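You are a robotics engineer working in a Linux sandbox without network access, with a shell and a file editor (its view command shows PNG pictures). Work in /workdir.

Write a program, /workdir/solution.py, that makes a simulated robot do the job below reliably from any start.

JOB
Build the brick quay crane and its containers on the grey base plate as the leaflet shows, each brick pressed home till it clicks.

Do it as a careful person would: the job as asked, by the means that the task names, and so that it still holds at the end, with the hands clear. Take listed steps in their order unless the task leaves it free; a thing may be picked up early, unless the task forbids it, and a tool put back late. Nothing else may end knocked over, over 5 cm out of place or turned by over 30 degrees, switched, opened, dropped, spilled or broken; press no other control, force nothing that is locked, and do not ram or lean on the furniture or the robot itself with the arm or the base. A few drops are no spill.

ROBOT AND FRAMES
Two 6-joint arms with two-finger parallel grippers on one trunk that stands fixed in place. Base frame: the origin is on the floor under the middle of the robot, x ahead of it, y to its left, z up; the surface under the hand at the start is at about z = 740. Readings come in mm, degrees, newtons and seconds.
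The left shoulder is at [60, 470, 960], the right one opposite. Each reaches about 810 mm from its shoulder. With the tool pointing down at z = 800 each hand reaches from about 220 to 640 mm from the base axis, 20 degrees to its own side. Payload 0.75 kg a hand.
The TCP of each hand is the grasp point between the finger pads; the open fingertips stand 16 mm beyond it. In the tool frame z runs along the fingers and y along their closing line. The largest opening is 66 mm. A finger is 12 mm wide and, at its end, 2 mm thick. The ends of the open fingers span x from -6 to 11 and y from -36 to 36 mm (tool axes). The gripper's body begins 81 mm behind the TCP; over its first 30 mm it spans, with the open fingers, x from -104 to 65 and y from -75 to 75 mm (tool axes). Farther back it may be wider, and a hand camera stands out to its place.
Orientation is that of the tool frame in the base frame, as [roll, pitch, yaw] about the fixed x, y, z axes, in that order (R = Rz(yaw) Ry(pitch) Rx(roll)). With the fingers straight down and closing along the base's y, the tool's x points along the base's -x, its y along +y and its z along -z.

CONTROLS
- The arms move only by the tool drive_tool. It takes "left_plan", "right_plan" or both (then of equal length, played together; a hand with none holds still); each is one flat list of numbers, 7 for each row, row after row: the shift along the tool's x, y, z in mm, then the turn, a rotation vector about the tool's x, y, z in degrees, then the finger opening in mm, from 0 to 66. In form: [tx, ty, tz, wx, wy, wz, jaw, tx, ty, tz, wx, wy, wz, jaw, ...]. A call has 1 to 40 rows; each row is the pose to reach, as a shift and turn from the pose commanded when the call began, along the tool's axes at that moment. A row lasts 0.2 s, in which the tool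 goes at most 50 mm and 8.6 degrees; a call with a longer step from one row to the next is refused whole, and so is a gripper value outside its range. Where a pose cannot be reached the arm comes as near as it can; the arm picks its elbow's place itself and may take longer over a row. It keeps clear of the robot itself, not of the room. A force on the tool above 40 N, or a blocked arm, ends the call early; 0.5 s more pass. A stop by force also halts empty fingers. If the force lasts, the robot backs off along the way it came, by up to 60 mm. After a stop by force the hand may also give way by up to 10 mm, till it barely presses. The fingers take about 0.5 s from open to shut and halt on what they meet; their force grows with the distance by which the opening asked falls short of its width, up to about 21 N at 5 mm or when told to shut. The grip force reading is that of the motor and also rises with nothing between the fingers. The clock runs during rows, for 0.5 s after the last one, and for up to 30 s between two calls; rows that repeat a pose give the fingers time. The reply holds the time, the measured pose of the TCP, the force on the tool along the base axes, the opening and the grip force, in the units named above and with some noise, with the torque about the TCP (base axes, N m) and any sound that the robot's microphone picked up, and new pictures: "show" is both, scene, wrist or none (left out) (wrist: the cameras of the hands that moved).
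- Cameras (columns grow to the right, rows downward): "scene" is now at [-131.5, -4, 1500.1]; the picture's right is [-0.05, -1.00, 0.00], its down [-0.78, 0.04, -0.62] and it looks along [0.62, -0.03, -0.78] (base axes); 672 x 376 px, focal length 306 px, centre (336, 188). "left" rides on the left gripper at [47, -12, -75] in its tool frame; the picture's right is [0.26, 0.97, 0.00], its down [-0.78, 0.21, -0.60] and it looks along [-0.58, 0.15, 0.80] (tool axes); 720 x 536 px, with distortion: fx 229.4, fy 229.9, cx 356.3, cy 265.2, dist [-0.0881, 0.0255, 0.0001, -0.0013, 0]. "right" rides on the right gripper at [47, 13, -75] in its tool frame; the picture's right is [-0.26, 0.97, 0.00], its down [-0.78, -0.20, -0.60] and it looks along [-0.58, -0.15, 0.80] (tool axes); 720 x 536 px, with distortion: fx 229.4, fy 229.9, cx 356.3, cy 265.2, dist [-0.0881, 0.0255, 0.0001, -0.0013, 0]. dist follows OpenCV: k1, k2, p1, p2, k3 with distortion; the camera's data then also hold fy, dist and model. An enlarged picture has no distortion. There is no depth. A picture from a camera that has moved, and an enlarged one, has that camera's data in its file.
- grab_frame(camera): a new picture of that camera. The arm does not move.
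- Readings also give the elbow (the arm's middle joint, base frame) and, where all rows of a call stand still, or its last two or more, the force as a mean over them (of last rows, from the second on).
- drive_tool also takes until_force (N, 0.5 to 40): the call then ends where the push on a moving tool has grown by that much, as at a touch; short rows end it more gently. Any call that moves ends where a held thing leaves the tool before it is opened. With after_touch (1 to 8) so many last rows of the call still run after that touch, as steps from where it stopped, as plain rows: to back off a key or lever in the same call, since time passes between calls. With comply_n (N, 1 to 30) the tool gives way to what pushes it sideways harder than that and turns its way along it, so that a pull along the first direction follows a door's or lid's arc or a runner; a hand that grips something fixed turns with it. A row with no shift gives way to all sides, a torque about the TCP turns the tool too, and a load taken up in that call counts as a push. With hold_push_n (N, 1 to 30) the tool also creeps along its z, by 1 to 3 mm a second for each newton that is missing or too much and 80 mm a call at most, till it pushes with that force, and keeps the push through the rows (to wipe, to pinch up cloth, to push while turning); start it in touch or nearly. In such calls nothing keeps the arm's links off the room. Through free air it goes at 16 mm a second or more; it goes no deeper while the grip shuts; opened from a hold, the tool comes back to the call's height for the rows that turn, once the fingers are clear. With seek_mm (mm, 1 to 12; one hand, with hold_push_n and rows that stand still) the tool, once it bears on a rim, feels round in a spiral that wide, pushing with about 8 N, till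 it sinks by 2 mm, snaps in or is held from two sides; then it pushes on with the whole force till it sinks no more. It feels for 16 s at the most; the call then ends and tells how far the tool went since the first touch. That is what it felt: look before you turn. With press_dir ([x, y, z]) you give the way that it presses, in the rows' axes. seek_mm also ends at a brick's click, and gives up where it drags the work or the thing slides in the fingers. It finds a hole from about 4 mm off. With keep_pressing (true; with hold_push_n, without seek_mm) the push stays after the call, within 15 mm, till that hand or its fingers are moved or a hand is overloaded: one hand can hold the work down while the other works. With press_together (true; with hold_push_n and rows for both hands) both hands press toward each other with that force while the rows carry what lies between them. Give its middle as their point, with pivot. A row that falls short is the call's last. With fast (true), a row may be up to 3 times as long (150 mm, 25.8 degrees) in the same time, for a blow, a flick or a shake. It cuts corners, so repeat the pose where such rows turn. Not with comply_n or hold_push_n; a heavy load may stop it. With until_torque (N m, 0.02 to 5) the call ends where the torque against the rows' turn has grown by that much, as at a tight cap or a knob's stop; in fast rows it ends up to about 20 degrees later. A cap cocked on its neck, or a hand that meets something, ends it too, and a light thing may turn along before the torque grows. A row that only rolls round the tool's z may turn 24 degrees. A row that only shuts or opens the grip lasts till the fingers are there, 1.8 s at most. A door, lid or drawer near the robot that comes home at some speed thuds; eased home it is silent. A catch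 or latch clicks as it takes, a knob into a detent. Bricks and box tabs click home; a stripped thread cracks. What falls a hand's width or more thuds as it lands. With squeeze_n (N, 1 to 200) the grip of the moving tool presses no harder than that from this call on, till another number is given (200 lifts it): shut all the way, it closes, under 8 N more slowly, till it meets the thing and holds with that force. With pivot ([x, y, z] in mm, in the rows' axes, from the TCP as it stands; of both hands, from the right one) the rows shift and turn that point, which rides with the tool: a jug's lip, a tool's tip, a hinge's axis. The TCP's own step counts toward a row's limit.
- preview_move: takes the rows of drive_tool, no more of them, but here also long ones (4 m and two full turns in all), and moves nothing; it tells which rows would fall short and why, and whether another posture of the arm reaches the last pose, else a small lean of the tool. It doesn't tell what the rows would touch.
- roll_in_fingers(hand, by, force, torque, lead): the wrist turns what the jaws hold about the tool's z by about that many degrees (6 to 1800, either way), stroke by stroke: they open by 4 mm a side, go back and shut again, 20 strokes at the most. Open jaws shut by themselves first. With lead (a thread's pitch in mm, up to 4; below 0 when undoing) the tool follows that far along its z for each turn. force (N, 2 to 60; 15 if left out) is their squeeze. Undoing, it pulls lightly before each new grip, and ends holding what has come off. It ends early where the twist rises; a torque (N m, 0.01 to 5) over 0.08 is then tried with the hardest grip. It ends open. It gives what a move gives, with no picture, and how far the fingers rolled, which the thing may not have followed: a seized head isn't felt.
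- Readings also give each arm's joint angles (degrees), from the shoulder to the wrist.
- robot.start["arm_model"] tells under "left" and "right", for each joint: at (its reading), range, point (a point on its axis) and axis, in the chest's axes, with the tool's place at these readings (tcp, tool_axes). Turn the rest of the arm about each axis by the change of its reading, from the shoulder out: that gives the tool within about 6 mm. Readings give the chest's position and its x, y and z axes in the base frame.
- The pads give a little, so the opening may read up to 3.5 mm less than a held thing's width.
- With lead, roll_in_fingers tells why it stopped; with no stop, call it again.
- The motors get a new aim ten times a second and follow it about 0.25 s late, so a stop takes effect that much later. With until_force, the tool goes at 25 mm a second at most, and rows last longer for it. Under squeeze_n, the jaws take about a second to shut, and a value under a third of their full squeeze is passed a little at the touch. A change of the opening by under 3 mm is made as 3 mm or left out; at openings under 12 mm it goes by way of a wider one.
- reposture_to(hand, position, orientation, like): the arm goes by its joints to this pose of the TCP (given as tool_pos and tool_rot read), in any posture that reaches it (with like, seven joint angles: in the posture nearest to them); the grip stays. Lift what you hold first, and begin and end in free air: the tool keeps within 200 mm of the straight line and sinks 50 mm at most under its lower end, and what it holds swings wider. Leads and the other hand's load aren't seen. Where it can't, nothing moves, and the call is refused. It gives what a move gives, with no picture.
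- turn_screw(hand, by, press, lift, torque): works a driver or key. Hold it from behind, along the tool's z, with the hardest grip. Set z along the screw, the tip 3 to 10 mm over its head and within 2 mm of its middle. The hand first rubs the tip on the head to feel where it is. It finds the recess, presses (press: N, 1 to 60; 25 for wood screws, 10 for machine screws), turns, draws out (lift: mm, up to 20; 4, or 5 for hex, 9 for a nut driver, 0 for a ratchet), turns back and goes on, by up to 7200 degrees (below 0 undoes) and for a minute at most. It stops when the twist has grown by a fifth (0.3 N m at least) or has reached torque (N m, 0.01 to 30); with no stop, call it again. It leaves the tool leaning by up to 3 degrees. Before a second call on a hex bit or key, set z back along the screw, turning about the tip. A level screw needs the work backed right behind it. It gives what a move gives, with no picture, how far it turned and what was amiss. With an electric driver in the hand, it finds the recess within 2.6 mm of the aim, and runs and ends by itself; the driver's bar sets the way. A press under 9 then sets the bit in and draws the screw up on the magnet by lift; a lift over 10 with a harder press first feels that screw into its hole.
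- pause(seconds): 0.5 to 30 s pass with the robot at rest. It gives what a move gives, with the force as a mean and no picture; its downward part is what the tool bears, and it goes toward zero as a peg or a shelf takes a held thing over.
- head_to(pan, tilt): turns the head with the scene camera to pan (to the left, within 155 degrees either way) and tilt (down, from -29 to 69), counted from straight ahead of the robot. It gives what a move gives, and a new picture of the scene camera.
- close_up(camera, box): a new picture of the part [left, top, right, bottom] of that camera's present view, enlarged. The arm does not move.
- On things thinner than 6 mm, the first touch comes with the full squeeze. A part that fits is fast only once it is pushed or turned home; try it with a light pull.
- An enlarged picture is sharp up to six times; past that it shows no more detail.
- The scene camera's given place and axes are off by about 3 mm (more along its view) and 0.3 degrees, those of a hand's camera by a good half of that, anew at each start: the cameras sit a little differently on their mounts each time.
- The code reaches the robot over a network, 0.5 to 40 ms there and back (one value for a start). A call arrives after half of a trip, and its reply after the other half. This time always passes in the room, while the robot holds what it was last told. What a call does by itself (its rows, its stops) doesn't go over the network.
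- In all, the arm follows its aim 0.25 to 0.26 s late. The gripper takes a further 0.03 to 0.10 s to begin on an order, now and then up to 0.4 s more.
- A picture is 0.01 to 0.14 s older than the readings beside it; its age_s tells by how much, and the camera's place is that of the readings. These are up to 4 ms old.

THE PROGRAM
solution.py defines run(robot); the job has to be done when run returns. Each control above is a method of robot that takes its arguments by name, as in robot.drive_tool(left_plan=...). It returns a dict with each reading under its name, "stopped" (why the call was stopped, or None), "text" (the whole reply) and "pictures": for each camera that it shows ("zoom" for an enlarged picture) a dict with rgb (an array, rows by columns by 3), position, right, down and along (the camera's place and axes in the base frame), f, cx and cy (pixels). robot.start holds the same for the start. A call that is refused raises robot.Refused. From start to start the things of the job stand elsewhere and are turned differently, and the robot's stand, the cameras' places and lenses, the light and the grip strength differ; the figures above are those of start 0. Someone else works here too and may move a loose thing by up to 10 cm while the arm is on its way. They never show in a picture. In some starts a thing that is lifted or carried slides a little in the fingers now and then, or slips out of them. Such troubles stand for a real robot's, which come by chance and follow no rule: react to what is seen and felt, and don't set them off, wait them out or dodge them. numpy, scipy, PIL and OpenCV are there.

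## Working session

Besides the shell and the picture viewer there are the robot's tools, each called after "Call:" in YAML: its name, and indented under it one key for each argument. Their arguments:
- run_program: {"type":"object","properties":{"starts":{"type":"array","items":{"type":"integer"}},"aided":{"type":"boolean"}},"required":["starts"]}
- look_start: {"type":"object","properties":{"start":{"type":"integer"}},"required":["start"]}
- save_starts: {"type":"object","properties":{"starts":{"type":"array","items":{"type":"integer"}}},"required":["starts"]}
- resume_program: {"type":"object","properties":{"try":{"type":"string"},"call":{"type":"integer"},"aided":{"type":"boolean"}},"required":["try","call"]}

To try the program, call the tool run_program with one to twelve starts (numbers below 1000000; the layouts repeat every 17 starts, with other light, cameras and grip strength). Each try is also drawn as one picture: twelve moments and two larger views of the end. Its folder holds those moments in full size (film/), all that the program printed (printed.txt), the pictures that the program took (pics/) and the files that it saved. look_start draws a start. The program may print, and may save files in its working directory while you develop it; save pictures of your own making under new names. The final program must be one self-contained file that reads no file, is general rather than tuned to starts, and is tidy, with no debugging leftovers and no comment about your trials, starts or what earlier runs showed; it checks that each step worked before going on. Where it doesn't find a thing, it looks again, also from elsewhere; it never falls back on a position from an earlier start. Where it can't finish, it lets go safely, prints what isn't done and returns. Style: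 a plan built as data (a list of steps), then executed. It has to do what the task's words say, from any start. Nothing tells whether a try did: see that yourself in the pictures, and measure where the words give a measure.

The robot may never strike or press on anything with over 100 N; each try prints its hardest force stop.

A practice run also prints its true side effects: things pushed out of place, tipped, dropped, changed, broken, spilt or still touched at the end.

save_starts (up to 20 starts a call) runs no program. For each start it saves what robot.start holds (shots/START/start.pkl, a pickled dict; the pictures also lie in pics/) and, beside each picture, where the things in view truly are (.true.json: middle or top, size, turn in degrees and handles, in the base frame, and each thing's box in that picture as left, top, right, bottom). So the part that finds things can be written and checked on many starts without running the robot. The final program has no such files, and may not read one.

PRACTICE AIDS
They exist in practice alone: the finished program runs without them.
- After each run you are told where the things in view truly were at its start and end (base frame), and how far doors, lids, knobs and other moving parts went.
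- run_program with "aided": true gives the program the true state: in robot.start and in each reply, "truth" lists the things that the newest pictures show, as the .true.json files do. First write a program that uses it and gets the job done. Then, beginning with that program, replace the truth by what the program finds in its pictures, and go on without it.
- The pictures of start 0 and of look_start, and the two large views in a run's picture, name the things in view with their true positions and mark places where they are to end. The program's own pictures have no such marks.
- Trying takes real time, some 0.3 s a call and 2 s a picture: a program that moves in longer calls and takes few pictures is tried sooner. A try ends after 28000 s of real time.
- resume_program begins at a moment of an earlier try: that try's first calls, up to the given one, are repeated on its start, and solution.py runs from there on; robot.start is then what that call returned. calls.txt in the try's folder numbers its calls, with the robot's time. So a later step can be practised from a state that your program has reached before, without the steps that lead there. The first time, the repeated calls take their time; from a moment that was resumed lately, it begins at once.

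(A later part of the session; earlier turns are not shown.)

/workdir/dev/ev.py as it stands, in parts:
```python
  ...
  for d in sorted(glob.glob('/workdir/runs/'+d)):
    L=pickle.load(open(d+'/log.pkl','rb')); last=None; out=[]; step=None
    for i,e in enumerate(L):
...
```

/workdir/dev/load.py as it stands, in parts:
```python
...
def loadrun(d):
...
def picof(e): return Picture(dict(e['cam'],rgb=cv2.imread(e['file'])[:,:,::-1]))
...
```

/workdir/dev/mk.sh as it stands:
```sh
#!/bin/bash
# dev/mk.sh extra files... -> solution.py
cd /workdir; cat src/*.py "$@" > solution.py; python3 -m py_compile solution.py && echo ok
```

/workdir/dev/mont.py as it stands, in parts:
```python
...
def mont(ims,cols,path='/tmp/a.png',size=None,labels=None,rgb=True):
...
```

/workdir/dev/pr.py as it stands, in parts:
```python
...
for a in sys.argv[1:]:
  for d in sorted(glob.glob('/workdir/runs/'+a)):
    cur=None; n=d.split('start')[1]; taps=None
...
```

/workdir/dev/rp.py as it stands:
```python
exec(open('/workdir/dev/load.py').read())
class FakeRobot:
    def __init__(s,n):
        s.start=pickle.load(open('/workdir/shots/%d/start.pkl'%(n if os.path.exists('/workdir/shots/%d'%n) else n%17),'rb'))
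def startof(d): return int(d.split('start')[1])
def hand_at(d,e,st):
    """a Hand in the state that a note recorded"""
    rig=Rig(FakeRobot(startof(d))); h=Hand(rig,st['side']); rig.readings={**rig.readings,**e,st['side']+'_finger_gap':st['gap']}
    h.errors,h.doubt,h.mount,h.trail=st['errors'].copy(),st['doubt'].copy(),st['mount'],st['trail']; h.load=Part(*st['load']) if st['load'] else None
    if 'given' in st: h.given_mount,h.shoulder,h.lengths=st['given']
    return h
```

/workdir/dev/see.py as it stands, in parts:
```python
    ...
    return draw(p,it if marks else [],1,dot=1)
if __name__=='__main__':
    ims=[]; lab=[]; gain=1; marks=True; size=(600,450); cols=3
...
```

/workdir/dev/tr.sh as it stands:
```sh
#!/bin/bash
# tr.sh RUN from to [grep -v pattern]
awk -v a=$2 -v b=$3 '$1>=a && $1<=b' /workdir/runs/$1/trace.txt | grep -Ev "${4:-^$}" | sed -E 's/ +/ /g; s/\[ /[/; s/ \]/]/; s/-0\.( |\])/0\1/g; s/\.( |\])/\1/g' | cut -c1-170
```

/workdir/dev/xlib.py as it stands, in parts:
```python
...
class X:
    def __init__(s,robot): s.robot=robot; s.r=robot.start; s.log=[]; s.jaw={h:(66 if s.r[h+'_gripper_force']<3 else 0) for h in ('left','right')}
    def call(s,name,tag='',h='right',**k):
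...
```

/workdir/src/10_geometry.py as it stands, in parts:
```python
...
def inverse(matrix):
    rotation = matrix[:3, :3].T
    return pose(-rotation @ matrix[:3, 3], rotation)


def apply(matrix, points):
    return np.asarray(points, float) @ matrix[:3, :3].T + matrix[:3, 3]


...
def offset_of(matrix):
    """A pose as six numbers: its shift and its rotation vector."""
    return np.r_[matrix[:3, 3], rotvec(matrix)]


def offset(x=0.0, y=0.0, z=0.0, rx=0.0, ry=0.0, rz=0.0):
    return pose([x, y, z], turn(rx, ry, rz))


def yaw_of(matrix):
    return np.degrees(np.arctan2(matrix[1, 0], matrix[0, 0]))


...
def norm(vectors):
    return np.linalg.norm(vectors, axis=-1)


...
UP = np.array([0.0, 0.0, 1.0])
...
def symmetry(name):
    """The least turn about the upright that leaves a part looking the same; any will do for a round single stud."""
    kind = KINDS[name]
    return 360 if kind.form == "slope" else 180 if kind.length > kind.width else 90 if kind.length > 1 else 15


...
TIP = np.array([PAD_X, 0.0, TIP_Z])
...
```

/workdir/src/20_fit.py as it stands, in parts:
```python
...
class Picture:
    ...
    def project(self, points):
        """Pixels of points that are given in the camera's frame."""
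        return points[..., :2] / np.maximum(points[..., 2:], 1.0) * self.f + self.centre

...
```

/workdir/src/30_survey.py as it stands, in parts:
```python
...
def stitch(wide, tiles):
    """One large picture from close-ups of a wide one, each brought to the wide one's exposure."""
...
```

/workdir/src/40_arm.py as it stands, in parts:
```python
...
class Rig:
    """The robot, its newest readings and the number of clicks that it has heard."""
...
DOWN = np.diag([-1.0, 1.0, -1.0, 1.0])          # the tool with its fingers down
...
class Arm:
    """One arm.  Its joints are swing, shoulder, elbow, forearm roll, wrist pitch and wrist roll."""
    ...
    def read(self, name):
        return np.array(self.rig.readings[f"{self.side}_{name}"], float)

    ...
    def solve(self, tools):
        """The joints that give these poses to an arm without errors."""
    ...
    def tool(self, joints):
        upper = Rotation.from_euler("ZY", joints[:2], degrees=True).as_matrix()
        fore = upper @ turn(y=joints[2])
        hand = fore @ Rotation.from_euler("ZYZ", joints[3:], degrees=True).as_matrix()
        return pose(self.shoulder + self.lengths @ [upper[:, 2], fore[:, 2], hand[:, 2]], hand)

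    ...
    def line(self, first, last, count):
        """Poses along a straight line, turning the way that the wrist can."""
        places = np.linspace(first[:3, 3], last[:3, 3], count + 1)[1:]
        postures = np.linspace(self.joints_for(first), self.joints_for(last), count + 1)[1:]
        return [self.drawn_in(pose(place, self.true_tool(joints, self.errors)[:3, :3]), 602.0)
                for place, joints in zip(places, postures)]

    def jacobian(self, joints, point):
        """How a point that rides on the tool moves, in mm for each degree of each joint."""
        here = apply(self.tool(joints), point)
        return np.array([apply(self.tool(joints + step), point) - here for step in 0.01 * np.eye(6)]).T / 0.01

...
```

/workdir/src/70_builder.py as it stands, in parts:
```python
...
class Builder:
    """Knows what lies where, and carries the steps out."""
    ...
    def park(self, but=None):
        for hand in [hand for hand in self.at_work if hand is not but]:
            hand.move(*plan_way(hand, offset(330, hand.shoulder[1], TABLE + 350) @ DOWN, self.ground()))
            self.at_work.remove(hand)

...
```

```bash
cd /workdir && cat >> dev/rp.py <<'E'
def survey_pic(L,i):
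    """the stitched picture of the last head_to at or before call i"""
    k=max(j for j in range(i) if L[j]['control']=='head_to'); return stitch(picof(L[k]),[picof(e) for e in L[k+1:k+7]])
def heads(L): return [e['i'] for e in L if e['control']=='head_to']
def crop_at(p,xyz,w=500):
    c=p.project(apply(inverse(p.pose),xyz)); return cv2.getRectSubPix(p.rgb,(w,w*3//4),tuple(map(float,c.round())))
E
cat > /tmp/q.py <<'E'
exec(open('/workdir/dev/rp.py').read())
ims=[]
for d,i in (('018_start5',531),('018_start16',451),('018_start16',520),('018_start12',613),('018_start12',649),('018_start0',665)):
    L=loadrun(d); S=[e['notes']['survey'] for e in L if 'survey' in e['notes']]; print(d,heads(L),[(n,T[:2,3].round()) for n,T in S[0]['loose'] if n in('blue slope','black drum')])
    ims.append(crop_at(survey_pic(L,i+1 if i<600 else i),S[-1]['plate'][:3,3]+(30,0,30)))
mont(ims,3)
E
python3 /tmp/q.py; dev/tr.sh 018_start16 440 450;  dev/tr.sh 018_start16 326 345; dev/tr.sh 018_start5 364 382
```

```text
018_start5 [7, 259, 383, 390, 397, 533, 540, 547, 554, 561, 568, 575, 582, 589, 596, 603, 610, 617, 624, 631] [('blue slope', array([502., -11.])), ('black drum', array([376., 334.]))]
018_start16 [7, 453, 460, 467, 520, 527, 534, 541, 548, 555, 562, 569, 576, 583, 590, 597, 604, 611, 618] [('blue slope', array([570., 134.])), ('black drum', array([ 491., -125.]))]
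018_start16 [7, 453, 460, 467, 520, 527, 534, 541, 548, 555, 562, 569, 576, 583, 590, 597, 604, 611, 618] [('blue slope', array([570., 134.])), ('black drum', array([ 491., -125.]))]
018_start12 [7, 372, 607, 643] [('blue slope', array([559., -87.])), ('black drum', array([378., 256.]))]
018_start12 [7, 372, 607, 643] [('blue slope', array([559., -87.])), ('black drum', array([378., 256.]))]
018_start0 [7, 501, 659] [('blue slope', array([520., 117.])), ('black drum', array([583., 157.]))]
 440 fitted True
 440 == STEP 16 blue slope t=703
 440 pick left blue slope [569.7 134.3 -122.3] tilt 7
 443 locate 0.63 210 [-0.9 -3.7 0 0 0.2 0.5]
 444 descend miss [-5 -1.3 -3.6] Fz 9.90
 445 locate 0.60 210 [0.2 0.2 0.3 -0.1 0.3 -0.1]
 446 descend miss [-0.3 0.2 -3.6] Fz 7.40
 447 locate 0.62 210 [-0.1 -0.1 0.3 -0.1 0.3 0]
 448 descend miss [-0.9 -0.2 -3.8] Fz 3.80
 449 locate 0.63 210 [0.1 -0.3 0.3 -0.1 0.3 0.1]
 449 !!!! pick the fingers do not get down beside the blue slope
 326 press 12 moved [0.8 0.5 -1.1] F [-1.2 -1.9 14.1]
 327 press 20 moved [0.1 0 -0.4] F [ 4.1 3.7 23.8]
 328 press 26 moved [-3.4 -4.6 -15.3] F [ 3.4 2.5 11.2]
 329 press 0 moved [-1.9 -2 -4.5] F [1.9 2.3 -3.9]
 330 locate 0.53 1138 [2.9 -3.6 0.2 0.2 0 -0.1]
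 331 load 0.42 495 [-5.4 -0.2 15.4 0 5 -0.1] gap 27.00
 331 rel [-2.4 -0.9 -1.7 -1.3 3.3 -0.2] miss 2.66
 333 fitted False
 333 push_home
 335 locate 0.66 1548 [-0.1 0 0.1 0.2 -0.2 0.2]
 336 descend miss [0.7 0.1 3.8] Fz 5.60
 337 press 15 moved [0.5 0.3 -2.4] F [ 9.4 11.5 17.2]
 338 press 24 moved [0.2 0.1 -0.1] F [ 9.5 11.3 31.2]
 339 >> ['stopped in row 6 (right hand): the force on the tool passed its limit at 40 N (the readings are from after the stop); the commanded pose is now the measured one
 339 !!!! press the right arm stopped: stopped in row 6 (right hand): the force on the tool passed its limit at 40 N (the readings are from after the stop); the commanded
 341 press 0 moved [-0.4 -0.6 0.2] F [-3.4 -5.2 -1.7]
 343 locate 0.67 1626 [0.5 -0.8 0.2 0.1 -0.3 0.4]
 344 descend miss [0.9 0.5 3.6] Fz 6.00
 345 press 15 moved [-1 -0.8 -3.1] F [6.4 4.8 16.7]
 364 press 26 moved [0.1 0.3 -2.3] F [ 4.6 -4.9 24.2]
 365 press 0 moved [-0.6 0.2 0.2] F [-6.5 6.1 -2.4]
 366 locate 0.81 1117 [-0.1 -0.1 0 0 -0.1 0]
 367 load 0.86 661 [0.1 0 0.4 0.1 -0.4 -0.1] gap 30.90
 367 rel [-0.4 -0.6 0.9 -0.1 -0.5 0.1] miss 0.78
 369 fitted False
 369 push_home
 371 locate 0.74 1633 [0.3 -0.2 0.6 0.5 -0.1 -0.1]
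 372 descend miss [0.1 0.2 2.1] Fz 2.30
 373 press 15 moved [0.3 0.1 -0.4] F [-2.9 2.7 18.1]
 374 press 24 moved [0.1 0.1 0] F [ 0.3 -0.4 26.3]
 375 press 30 moved [0.2 0 -0.1] F [ 13.6 -12.6 33.3]
 376 >> ['stopped in row 4 (left hand): the force on the tool passed its limit at 42 N (the readings are from after the stop); the commanded pose is now the measured one'
 376 !!!! press the left arm stopped: stopped in row 4 (left hand): the force on the tool passed its limit at 42 N (the readings are from after the stop); the commanded p
 378 press 0 moved [-0.1 0.4 0] F [8 -6.7 0.4]
 380 locate 0.81 1832 [0.2 -1 0.4 0.3 -0.1 0.8]
 380 !!!! descend the left arm cannot reach that far
```

View /tmp/a.png

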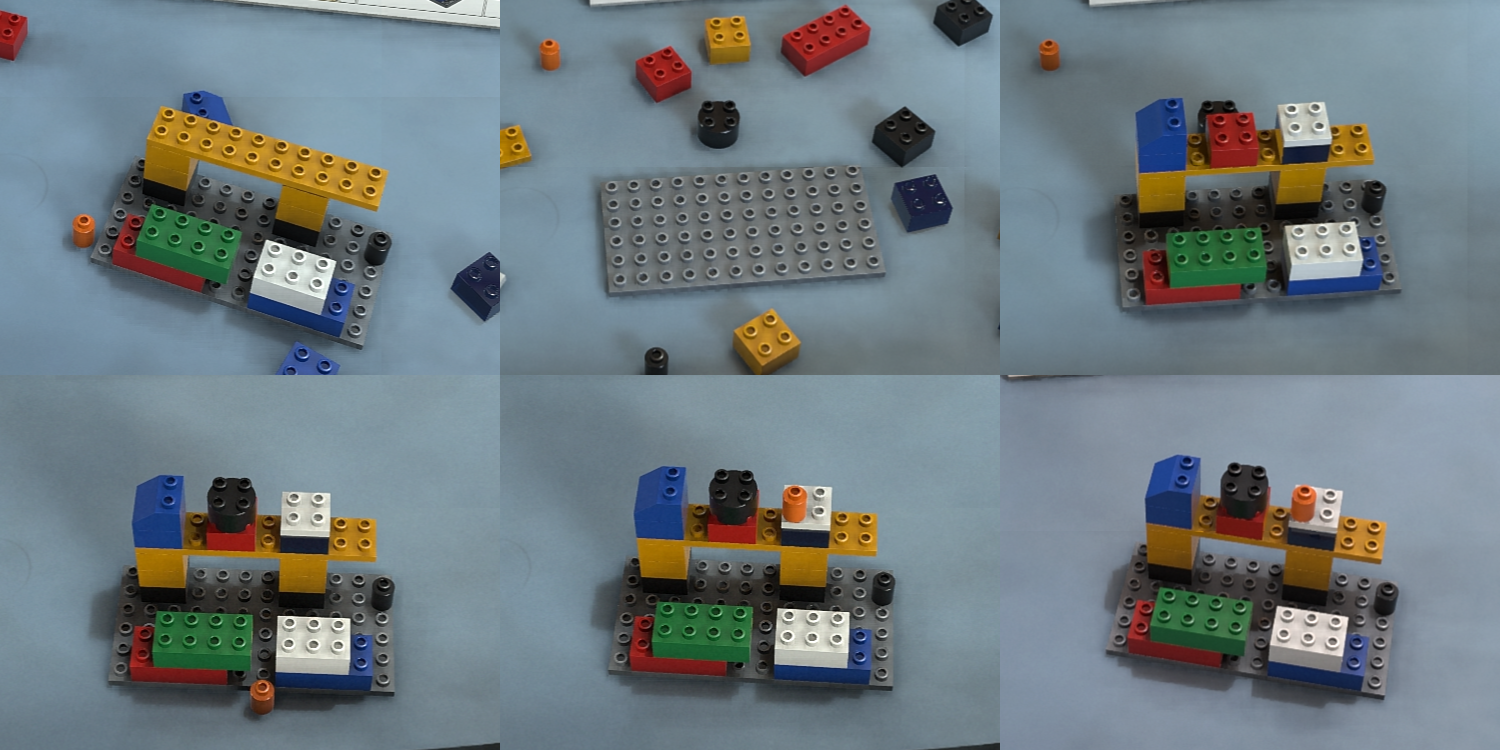

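```bash
cd /workdir && cat > dev/lag.py <<'E'
exec(open('/workdir/dev/rp.py').read())
D=[]
for a in sys.argv[1:]:
  for d in sorted(glob.glob('/workdir/runs/'+a)):
    n=startof(d); L=pickle.load(open(d+'/log.pkl','rb')); rig=Rig(FakeRobot(n)); A={s:Arm(rig,s) for s in ('left','right')}; last=None
    for i,e in enumerate(L):
        k=e['notes'].get('descend')
        if k and not e['extra']:
            a=A[k['side']]; q=k['goal']; rates=a.jacobian(q,TIP)
            way=max([np.r_[np.linalg.solve(rates[:,:3],25*UP-rates[:,3:]@w),w] for w in ((2,2,2),(2,-2,2))],key=lambda w:w[2])
            first=last is None or norm(last-q)>4; last=q
            D.append(dict(n=n,i=i+1,side=k['side'],q=q,lag=k['got']-k['cmd'],way=way,sag=a.sag(q),miss=rates@(k['got']-q),first=first,held=e[k['side']+'_gripper_force']>5,trail=k['trail'],rates=rates,T=a.tool(q)))
G=lambda k:np.array([d[k] for d in D])
if __name__=='__main__':
    lag,way,q,sag,miss,first,held=map(G,'lag way q sag miss first held'.split())
    for nm,m in (('first free',first&~held),('first held',first&held),('again held',~first&held)): print(nm,m.sum(),miss[m].mean(0),miss[m].std(0),'lat<.7: %.2f'%(norm(miss[m][:,:2])<.7).mean())
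    def plot(x,y,xr,yr,t):
        im=np.full((330,480,3),255,np.uint8)
        for v in np.arange(np.ceil(yr[0]*2)/2,yr[1],.5): Y=int(330*(yr[1]-v)/(yr[1]-yr[0])); cv2.line(im,(0,Y),(480,Y),(210,)*3); cv2.putText(im,'%.1f'%v,(445,Y),0,.4,(0,0,0))
        for a,b,h,s in zip(x,y,held,G('side')): cv2.circle(im,(int(480*(a-xr[0])/(xr[1]-xr[0])),int(330*(yr[1]-b)/(yr[1]-yr[0]))),2,(255,0,0) if h else (0,0,255),-1 if s=='right' else 1)
        cv2.putText(im,t+' x:%s'%(xr,),(5,15),0,.5,(0,0,0)); return im
    mont([plot(way[:,0],lag[:,0],(-2,1),(-1,1),'swing/way'),plot(sag[:,1],lag[:,1],(.6,1.8),(-.5,1.5),'sh/sag'),plot(q[:,2],lag[:,2],(10,140),(-.5,1.5),'elbow/q2'),plot(q[:,3],lag[:,3],(-80,80),(-1,1),'roll/q3'),plot(q[:,1]+q[:,2]+q[:,4]+50*np.sign(way[:,4]),lag[:,4],(80,260),(-1,1),'pitch/tot+50sgn'),plot(q[:,5],lag[:,5],(-180,180),(-1,1),'roll2/q5')],3)
    print(np.percentile(way,[0,5,50,95,100],axis=0)); print(np.percentile(G('trail'),[0,5,50,95,100],axis=0))
E
python3 dev/lag.py '018*'
```

```text
first free 158 [-0.23 -0.13 -0.04] [1.07 0.94 1.24] lat<.7: 0.28
first held 163 [0.14 0.08 1.2 ] [0.86 1.1  0.69] lat<.7: 0.40
again held 171 [0.07 0.03 1.32] [0.57 0.59 0.43] lat<.7: 0.53
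[[-1.05 -8.01  2.73  2.   -2.    2.  ]
 [-0.82 -5.93  3.04  2.   -2.    2.  ]
 [-0.72 -4.69  3.82  2.   -2.    2.  ]
 [-0.48 -4.37  4.67  2.   -2.    2.  ]
 [ 0.09 -3.98  5.38  2.   -2.    2.  ]]
[[-0.33 -0.54 -0.82 -0.76 -1.06 -0.55]
 [-0.15 -0.2  -0.4  -0.33 -0.39 -0.31]
 [-0.04  0.01 -0.04 -0.06  0.06 -0.08]
 [ 0.08  0.31  0.62  0.16  0.34  0.15]
 [ 0.21  0.88  1.85  0.87  0.79  0.76]]
```

View /tmp/a.png

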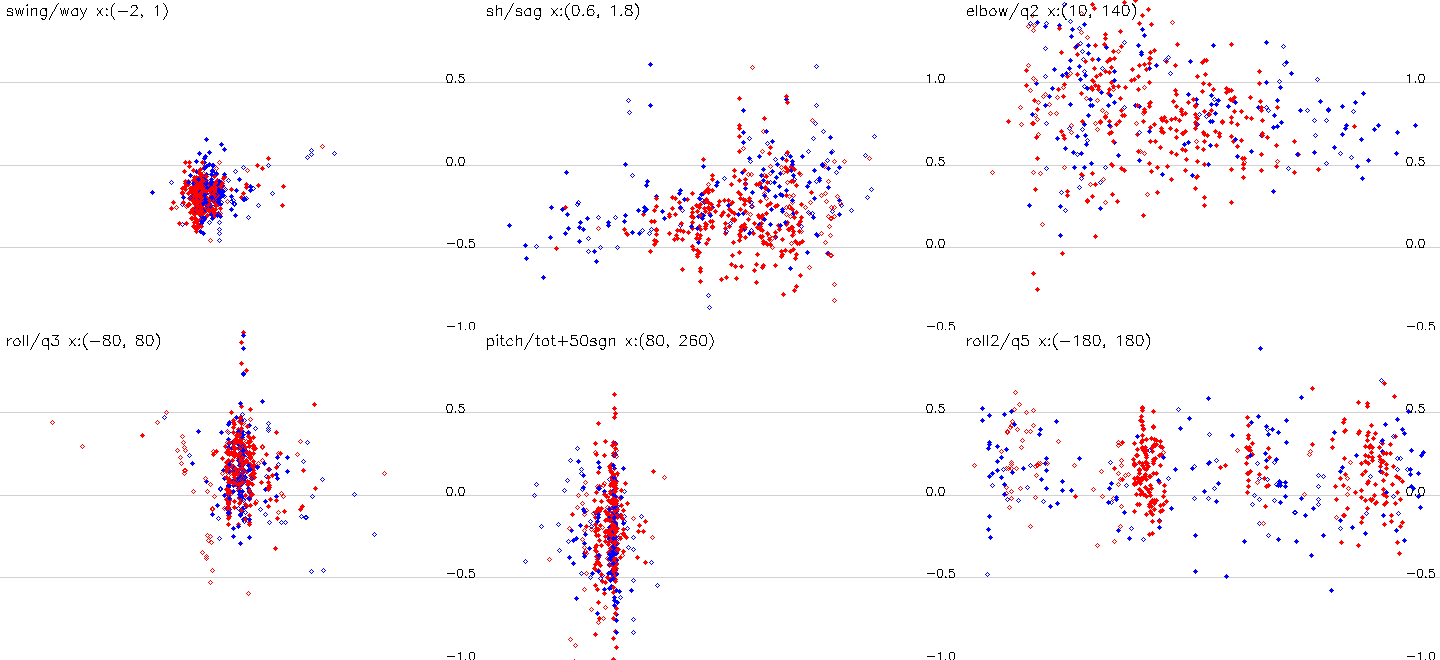

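```bash
cd /workdir && cat > /tmp/q.py <<'E'
exec(open('/workdir/dev/rp.py').read())
for n in range(17):
    h,t,parts=pickle.load(open('/workdir/dev/ground%d.pkl'%n,'rb')); out=[]
    for nm,T in parts:
        d=[(norm(T[:2,3]-(60,y)),y) for y in (470,-470)]; r,y=min(d); az=np.degrees(np.arctan2(T[1,3]-y,T[0,3]-60)); s=min(symmetry(nm),180)
        if r>640 or nm=='base plate': out.append('%s(%d,%d) r%d off%d'%(nm,*T[:2,3],r,abs((yaw_of(T)-az+s/2)%s-s/2)))
    print(n,'; '.join(out))
E
python3 /tmp/q.py; grep -h " load " runs/018*/trace.txt | python3 -c "
import sys,re
for l in sys.stdin:
    v=[float(x) for x in re.search(r'\[(.*)\]',l).group(1).split()]
    if max(map(abs,v[:3]))>1.2 or abs(v[4])>2 or float(l.split()[2])<.5: print(re.sub(' +',' ',l),end='')"
cat > /tmp/e.py <<'E'
def run(robot):
    import re
    B=Builder(robot); B.park(); a=B.hands[0]; print(robot.start['arm_model']['left']['point'][0])
    for x,y,yaw,lean in [(x,100,yaw,l) for x in (200,240,280,330) for yaw,l in ((0,0),(90,0),(180,0),(180,15),(180,30),(0,30))]+[(450,100,180,40),(450,100,0,40),(300,400,180,0),(330,-50,180,37)]:
        P=[offset(x,y,z)@offset(ry=-lean)@offset(rz=yaw)@DOWN for z in range(900,735,-5)]
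        W=a.line(a.pose,P[0],4)+P[1:]
        r=robot.preview_move(left_plan=np.ravel([np.r_[offset_of(inverse(a.aim)@p),48] for p in W]).tolist())
        m=re.search(r'row (\d+): ([^;]*)',r['text']); print(x,y,yaw,lean,(round(W[int(m.group(1))-1][2,3]),m.group(2)[-14:]) if m else 'ok',end=' | ')
    print(r['text'][:300])
E
dev/mk.sh /tmp/e.py
```

```text
0 black 2x2(662,136) r688 off14; white roof(549,48) r645 off31; base plate(419,-86) r525 off35
1 yellow 2x2(642,120) r679 off43; blue slope(560,62) r645 off54; base plate(403,-73) r524 off41
2 white roof(517,-7) r650 off27; base plate(415,-74) r531 off37
3 white roof(593,72) r665 off13; orange lamp(583,-27) r685 off4; base plate(401,-136) r477 off46
4 black bollard(633,133) r665 off4; yellow 2x2(581,18) r689 off31; base plate(515,-126) r570 off84
5 black 2x2(651,134) r680 off27; base plate(400,-69) r525 off40
6 black drum(526,27) r643 off31; base plate(340,-135) r436 off51
7 yellow 2x2(694,171) r700 off41; blue slope(587,-30) r686 off77; base plate(396,-105) r496 off40
8 white 2x3(641,122) r677 off20; yellow beam(579,35) r677 off29; base plate(447,-115) r524 off48
9 orange lamp(649,39) r729 off5; base plate(397,-274) r390 off63
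10 red 2x4(605,44) r692 off82; black bollard(719,235) r700 off1; yellow 2x2(555,-62) r641 off15; clear 2x2(618,-73) r684 off28; base plate(455,-19) r599 off45
11 red 2x2(674,-104) r714 off19; base plate(408,-268) r402 off60
12 base plate(398,-66) r526 off35
13 red 2x4(549,-29) r658 off32; base plate(382,-94) r494 off36
14 black bollard(612,88) r671 off1; red 2x2(557,5) r680 off42; base plate(456,-231) r462 off60
15 white 2x3(582,29) r683 off66; yellow 2x2(518,-11) r648 off22; base plate(397,-167) r453 off48
16 orange lamp(575,-2) r695 off0; base plate(397,-127) r481 off43
 29 load 0.37 323 [ 0.2 1.7 -1.6 -0.2 -0.5 0.2] gap 32.40
 31 load 0.36 330 [-0.1 0.1 -0.1 -0.2 0.3 0.1] gap 32.40
 93 load 0.48 34 [-0. -0. -0. 0. 0.1 -0. ] gap 14.60
 96 load 0.47 35 [ 0. 0. -0. 0. -0. 0.] gap 14.60
 389 load 0.38 503 [-6. -0.2 15.7 0.1 5.5 -0.3] gap 27.20
 616 load 0.55 185 [-0.3 -0.3 0.2 -0.1 2.1 0.7] gap 30.50
 647 load 0.52 43 [ 0.3 0.1 2. 0.2 -5.4 0. ] gap 14.60
 95 load 0.61 53 [ 1.2 0.5 -3.1 -0. 1.5 0. ] gap 14.00
 262 load 0.43 234 [-0.9 1. 0.1 -0.4 0.4 0.2] gap 31.30
 264 load 0.46 234 [ 0.1 -0.3 -0.3 -0.5 -0.4 0.1] gap 31.30
 331 load 0.42 495 [-5.4 -0.2 15.4 -0. 5. -0.1] gap 27.00
 496 load 0.49 165 [ 0.3 -0. -0.1 0.1 0.1 -0. ] gap 30.60
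 306 load 0.47 204 [-0.8 -0.3 0.1 0.4 0.5 -0.7] gap 31.20
 393 load 0.41 518 [-5.7 -0.3 13.9 -0. 4.9 -0.5] gap 27.30
 396 load 0.82 550 [ 2.4 0.1 3.8 0.2 -1.7 0.3] gap 27.30
 134 load 0.48 183 [-0.6 -0.2 -0.9 1.2 -0. 0.7] gap 30.90
 237 load 0.71 202 [-1.4 -0. 0.1 0.2 0.1 0.1] gap 30.60
 246 load 0.71 231 [ 1.2 -0.1 1.4 0.4 -0.2 -0. ] gap 30.80
 359 load 0.29 191 [ 0.7 0.7 -0.5 -0.2 -0.3 0.2] gap 31.10
 361 load 0.32 192 [ 0.4 -0. -0.2 -0.2 -0.5 0.2] gap 31.10
 445 load 0.84 600 [-0.3 0. 2.5 0. 0.1 0.1] gap 30.80
 619 load 0.26 214 [ 1. 1.9 -1.5 -0.2 -0.1 -1.2] gap 32.60
 621 load 0.33 190 [-6.2 0.1 2.7 -0.2 17.3 0.5] gap 32.60
ok
```

Call:
run_program:
  starts: [0]
  aided: true

```text
start 0: the program ran to its end; ended at 9 s after 32 calls; force stops 0; side effects: none; picture: runs/019_start0/film.png
truly, at the start (base frame, mm): grey base plate middle [414.0, -85.0, 745.0], turned 83.0 degrees; red two-by-four brick middle [579.0, -135.0, 752.0], turned -77.0 degrees; blue two-by-four brick middle [482.0, -277.0, 752.0], turned 54.0 degrees; black round brick middle [531.0, -177.0, 752.0], turned 23.0 degrees; black two-by-two brick middle [655.0, 137.0, 752.0], turned -104.0 degrees; black two-by-two brick middle [471.0, -374.0, 752.0], turned 148.0 degrees; green two-by-four brick middle [392.0, 388.0, 752.0], turned 113.0 degrees; white two-by-three brick middle [362.0, 62.0, 752.0], turned 87.0 degrees; yellow two-by-two brick middle [498.0, 221.0, 752.0], turned -7.0 degrees; yellow two-by-two brick middle [316.0, -56.0, 752.0], turned -11.0 degrees; yellow two-by-two brick middle [570.0, -225.0, 752.0], turned -77.0 degrees; yellow two-by-two brick middle [366.0, -236.0, 752.0], turned 3.0 degrees; yellow two-by-ten building plate middle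 [374.0, 222.0, 745.0], turned -21.0 degrees; blue two-by-two brick middle [302.0, -243.0, 752.0], turned 19.0 degrees; red two-by-two brick middle [405.0, 141.0, 752.0], turned -156.0 degrees; clear blue two-by-two brick middle [561.0, -309.0, 752.0], turned -47.0 degrees
truly, at the end (base frame, mm): grey base plate middle [414.0, -85.0, 745.0], turned 83.0 degrees; red two-by-four brick middle [579.0, -135.0, 752.0], turned -77.0 degrees; blue two-by-four brick middle [482.0, -277.0, 752.0], turned 54.0 degrees; black round brick middle [531.0, -177.0, 752.0], turned 23.0 degrees; black two-by-two brick middle [655.0, 137.0, 752.0], turned -104.0 degrees; black two-by-two brick middle [471.0, -374.0, 752.0], turned 148.0 degrees; green two-by-four brick middle [392.0, 388.0, 752.0], turned 113.0 degrees; white two-by-three brick middle [362.0, 62.0, 752.0], turned 87.0 degrees; yellow two-by-two brick middle [498.0, 221.0, 752.0], turned -7.0 degrees; yellow two-by-two brick middle [316.0, -56.0, 752.0], turned -11.0 degrees; yellow two-by-two brick middle [570.0, -225.0, 752.0], turned -77.0 degrees; yellow two-by-two brick middle [366.0, -236.0, 752.0], turned 3.0 degrees; yellow two-by-ten building plate middle [374.0, 222.0, 745.0], turned -21.0 degrees; blue two-by-two brick middle [302.0, -243.0, 752.0], turned 19.0 degrees; red two-by-two brick middle [405.0, 141.0, 752.0], turned -156.0 degrees; clear blue two-by-two brick middle [561.0, -309.0, 752.0], turned -47.0 degrees
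[60.0, 470.0, -48.0]
200 100 0 0 (790, "e robot's body") | 200 100 90 0 (845, "e robot's body") | 200 100 180 0 (900, ' the shoulder)') | 200 100 180 15 (900, ' the shoulder)') | 200 100 180 30 (895, ' the shoulder)') | 200 100 0 30 (820, "e robot's body") | 240 100 0 0 (750, "e robot's body") | 240 100 90 0 (760, "e robot's body") | 240 100 180 0 (900, ' the shoulder)') | 240 100 180 15 (900, ' the shoulder)') | 240 100 180 30 (900, ' the shoulder)') | 240 100 0 30 (800, "e robot's body") | 280 100 0 0 ok | 280 100 90 0 ok | 280 100 180 0 (895, ' the shoulder)') | 280 100 180 15 (900, ' the shoulder)') | 280 100 180 30 (900, ' the shoulder)') | 280 100 0 30 ok | 330 100 0 0 ok | 330 100 90 0 ok | 330 100 180 0 (900, ' the shoulder)') | 330 100 180 15 (900, ' the shoulder)') | 330 100 180 30 (900, ' the shoulder)') | 330 100 0 30 ok | 450 100 180 40 (900, ' the shoulder)') | 450 100 0 40 ok | 300 400 180 0 (900, ' the shoulder)') | 330 -50 180 37 (895, ' the shoulder)') | left hand would fall short: row 5, 6, 7, 8, 9, 10, 11, 12, 13, 14, 15, 16, 17, 18, 19, 20, 21, 22, 23, 24, 25, 26, 27, 28, 29, 30, 31, 32, 33, 34, 35, 36 (row 5: joint 2 at its end (1 is at the shoulder); short by 4.0 mm and 303.0 degrees; no clear posture reaches the last pose from here; it does wi
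```

```bash
cd /workdir && grep -E "grip 3[1-9]" runs/018*/trace.txt; grep -E "load 0\.[234].*gap 3" runs/018*/trace.txt | awk '{print $1,$2,$4,$NF}' | tr '\n' ';'; dev/tr.sh 018_start0 21 40 "rel|rivals"
```

```text
runs/018_start0/trace.txt:  27    grip 32.50
runs/018_start0/trace.txt: 358    grip 31.00
runs/018_start0/trace.txt: 375    grip 31.00
runs/018_start0/trace.txt: 488    grip 31.00
runs/018_start0/trace.txt: 520    grip 31.00
runs/018_start0/trace.txt: 536    grip 31.00
runs/018_start0/trace.txt: 558    grip 31.00
runs/018_start12/trace.txt: 260    grip 31.50
runs/018_start16/trace.txt: 478    grip 31.40
runs/018_start3/trace.txt: 304    grip 31.20
runs/018_start5/trace.txt: 132    grip 31.60
runs/018_start8/trace.txt: 357    grip 31.10
runs/018_start8/trace.txt: 617    grip 32.60
runs/018_start0/trace.txt: 29 0.37 32.40;runs/018_start0/trace.txt: 31 0.36 32.40;runs/018_start12/trace.txt: 262 0.43 31.30;runs/018_start12/trace.txt: 264 0.46 31.30;runs/018_start16/trace.txt: 496 0.49 30.60;runs/018_start3/trace.txt: 306 0.47 31.20;runs/018_start5/trace.txt: 134 0.48 30.90;runs/018_start8/trace.txt: 359 0.29 31.10;runs/018_start8/trace.txt: 361 0.32 31.10;runs/018_start8/trace.txt: 619 0.26 32.60;runs/018_start8/trace.txt: 621 0.33 32.60; 21 locate 0.52 259 [-3.5 7.1 0.1 0 0 0.2]
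 21 locate 0.71 229 [-2.8 2.4 0.3 0 -0.1 0]
 21 locate 0.62 147 [-1.8 -3.2 0.1 0 0 0.5]
 21 locate 0.65 411 [0 2 0.1 -0.1 -0.1 0]
 21 locate 0.64 218 [0.5 0.9 -0.2 -0.1 0 0.2]
 21 locate 0.56 259 [-3.5 2.8 0.1 0.1 0 0.3]
 21 locate 0.75 302 [-2.5 0.3 0.1 0 0 0.2]
 21 locate 0.55 258 [-1.9 0.6 -0.5 0 -0.1 -0.1]
 21 locate 0.71 381 [-0.8 -0.4 -0.3 0 0 0.1]
 21 locate 0.67 259 [-0.5 0.2 -0.2 0.1 -0.2 0]
 21 locate 0.56 206 [-0.4 0.3 -0.2 -0.1 0 -0.8]
 21 locate 0.77 233 [-0.2 -1 -0.1 0.1 0 0.2]
 21 locate 0.67 254 [-0.8 0 0.1 0 -0.1 0.4]
 21 locate 0.69 110 [-0.6 -0.1 0 0 0 31.1]
 21 locate 0.63 409 [0.3 0.1 -0.2 -0.1 -0.1 0.2]
 21 locate 0.68 259 [0.3 -0.3 0.2 0.1 -0.1 0.4]
 21 locate 0.71 1885 [-0.2 0.2 0.7 0 0.3 0.1]
 21 locate 0.69 115 [-0.1 0.2 -0.1 0.1 0 0.1]
 21 locate 0.61 275 [0.4 0.4 0.1 0 -0.2 0]
 21 calibrated [0.2 0.1 -0.6 -0.7 1.2 1.3 5.7 -2.7 -2.4] mount [-1.7 0.6 2.6]
 21 pick right red 2x4 [585.8 -137.1 -77.1] tilt 15
 24 locate 0.60 381 [0.7 -3.1 0.4 0 0 0]
 25 descend miss [-0.3 -0.7 -0.5] Fz 3.10
 26 locate 0.70 381 [-0.3 0.3 0.3 -0.1 0.1 0.1]
 27 grip 32.50
 29 load 0.37 323 [0.2 1.7 -1.6 -0.2 -0.5 0.2] gap 32.40
 29 put_down right [340 -360 0]
 31 load 0.36 330 [-0.1 0.1 -0.1 -0.2 0.3 0.1] gap 32.40
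 32 descend miss [1.7 0.1 1.4] Fz 5.90
 34 pick right red 2x4 [340 -360 0] tilt 0
 37 locate 0.69 381 [1.4 0.2 0 0 0 0.1]
 38 descend miss [0.7 -0.1 0.1] Fz 2.80
 39 locate 0.71 375 [0.1 -0.3 -0.1 -0.1 0.1 0]
 40 grip 30.60
```

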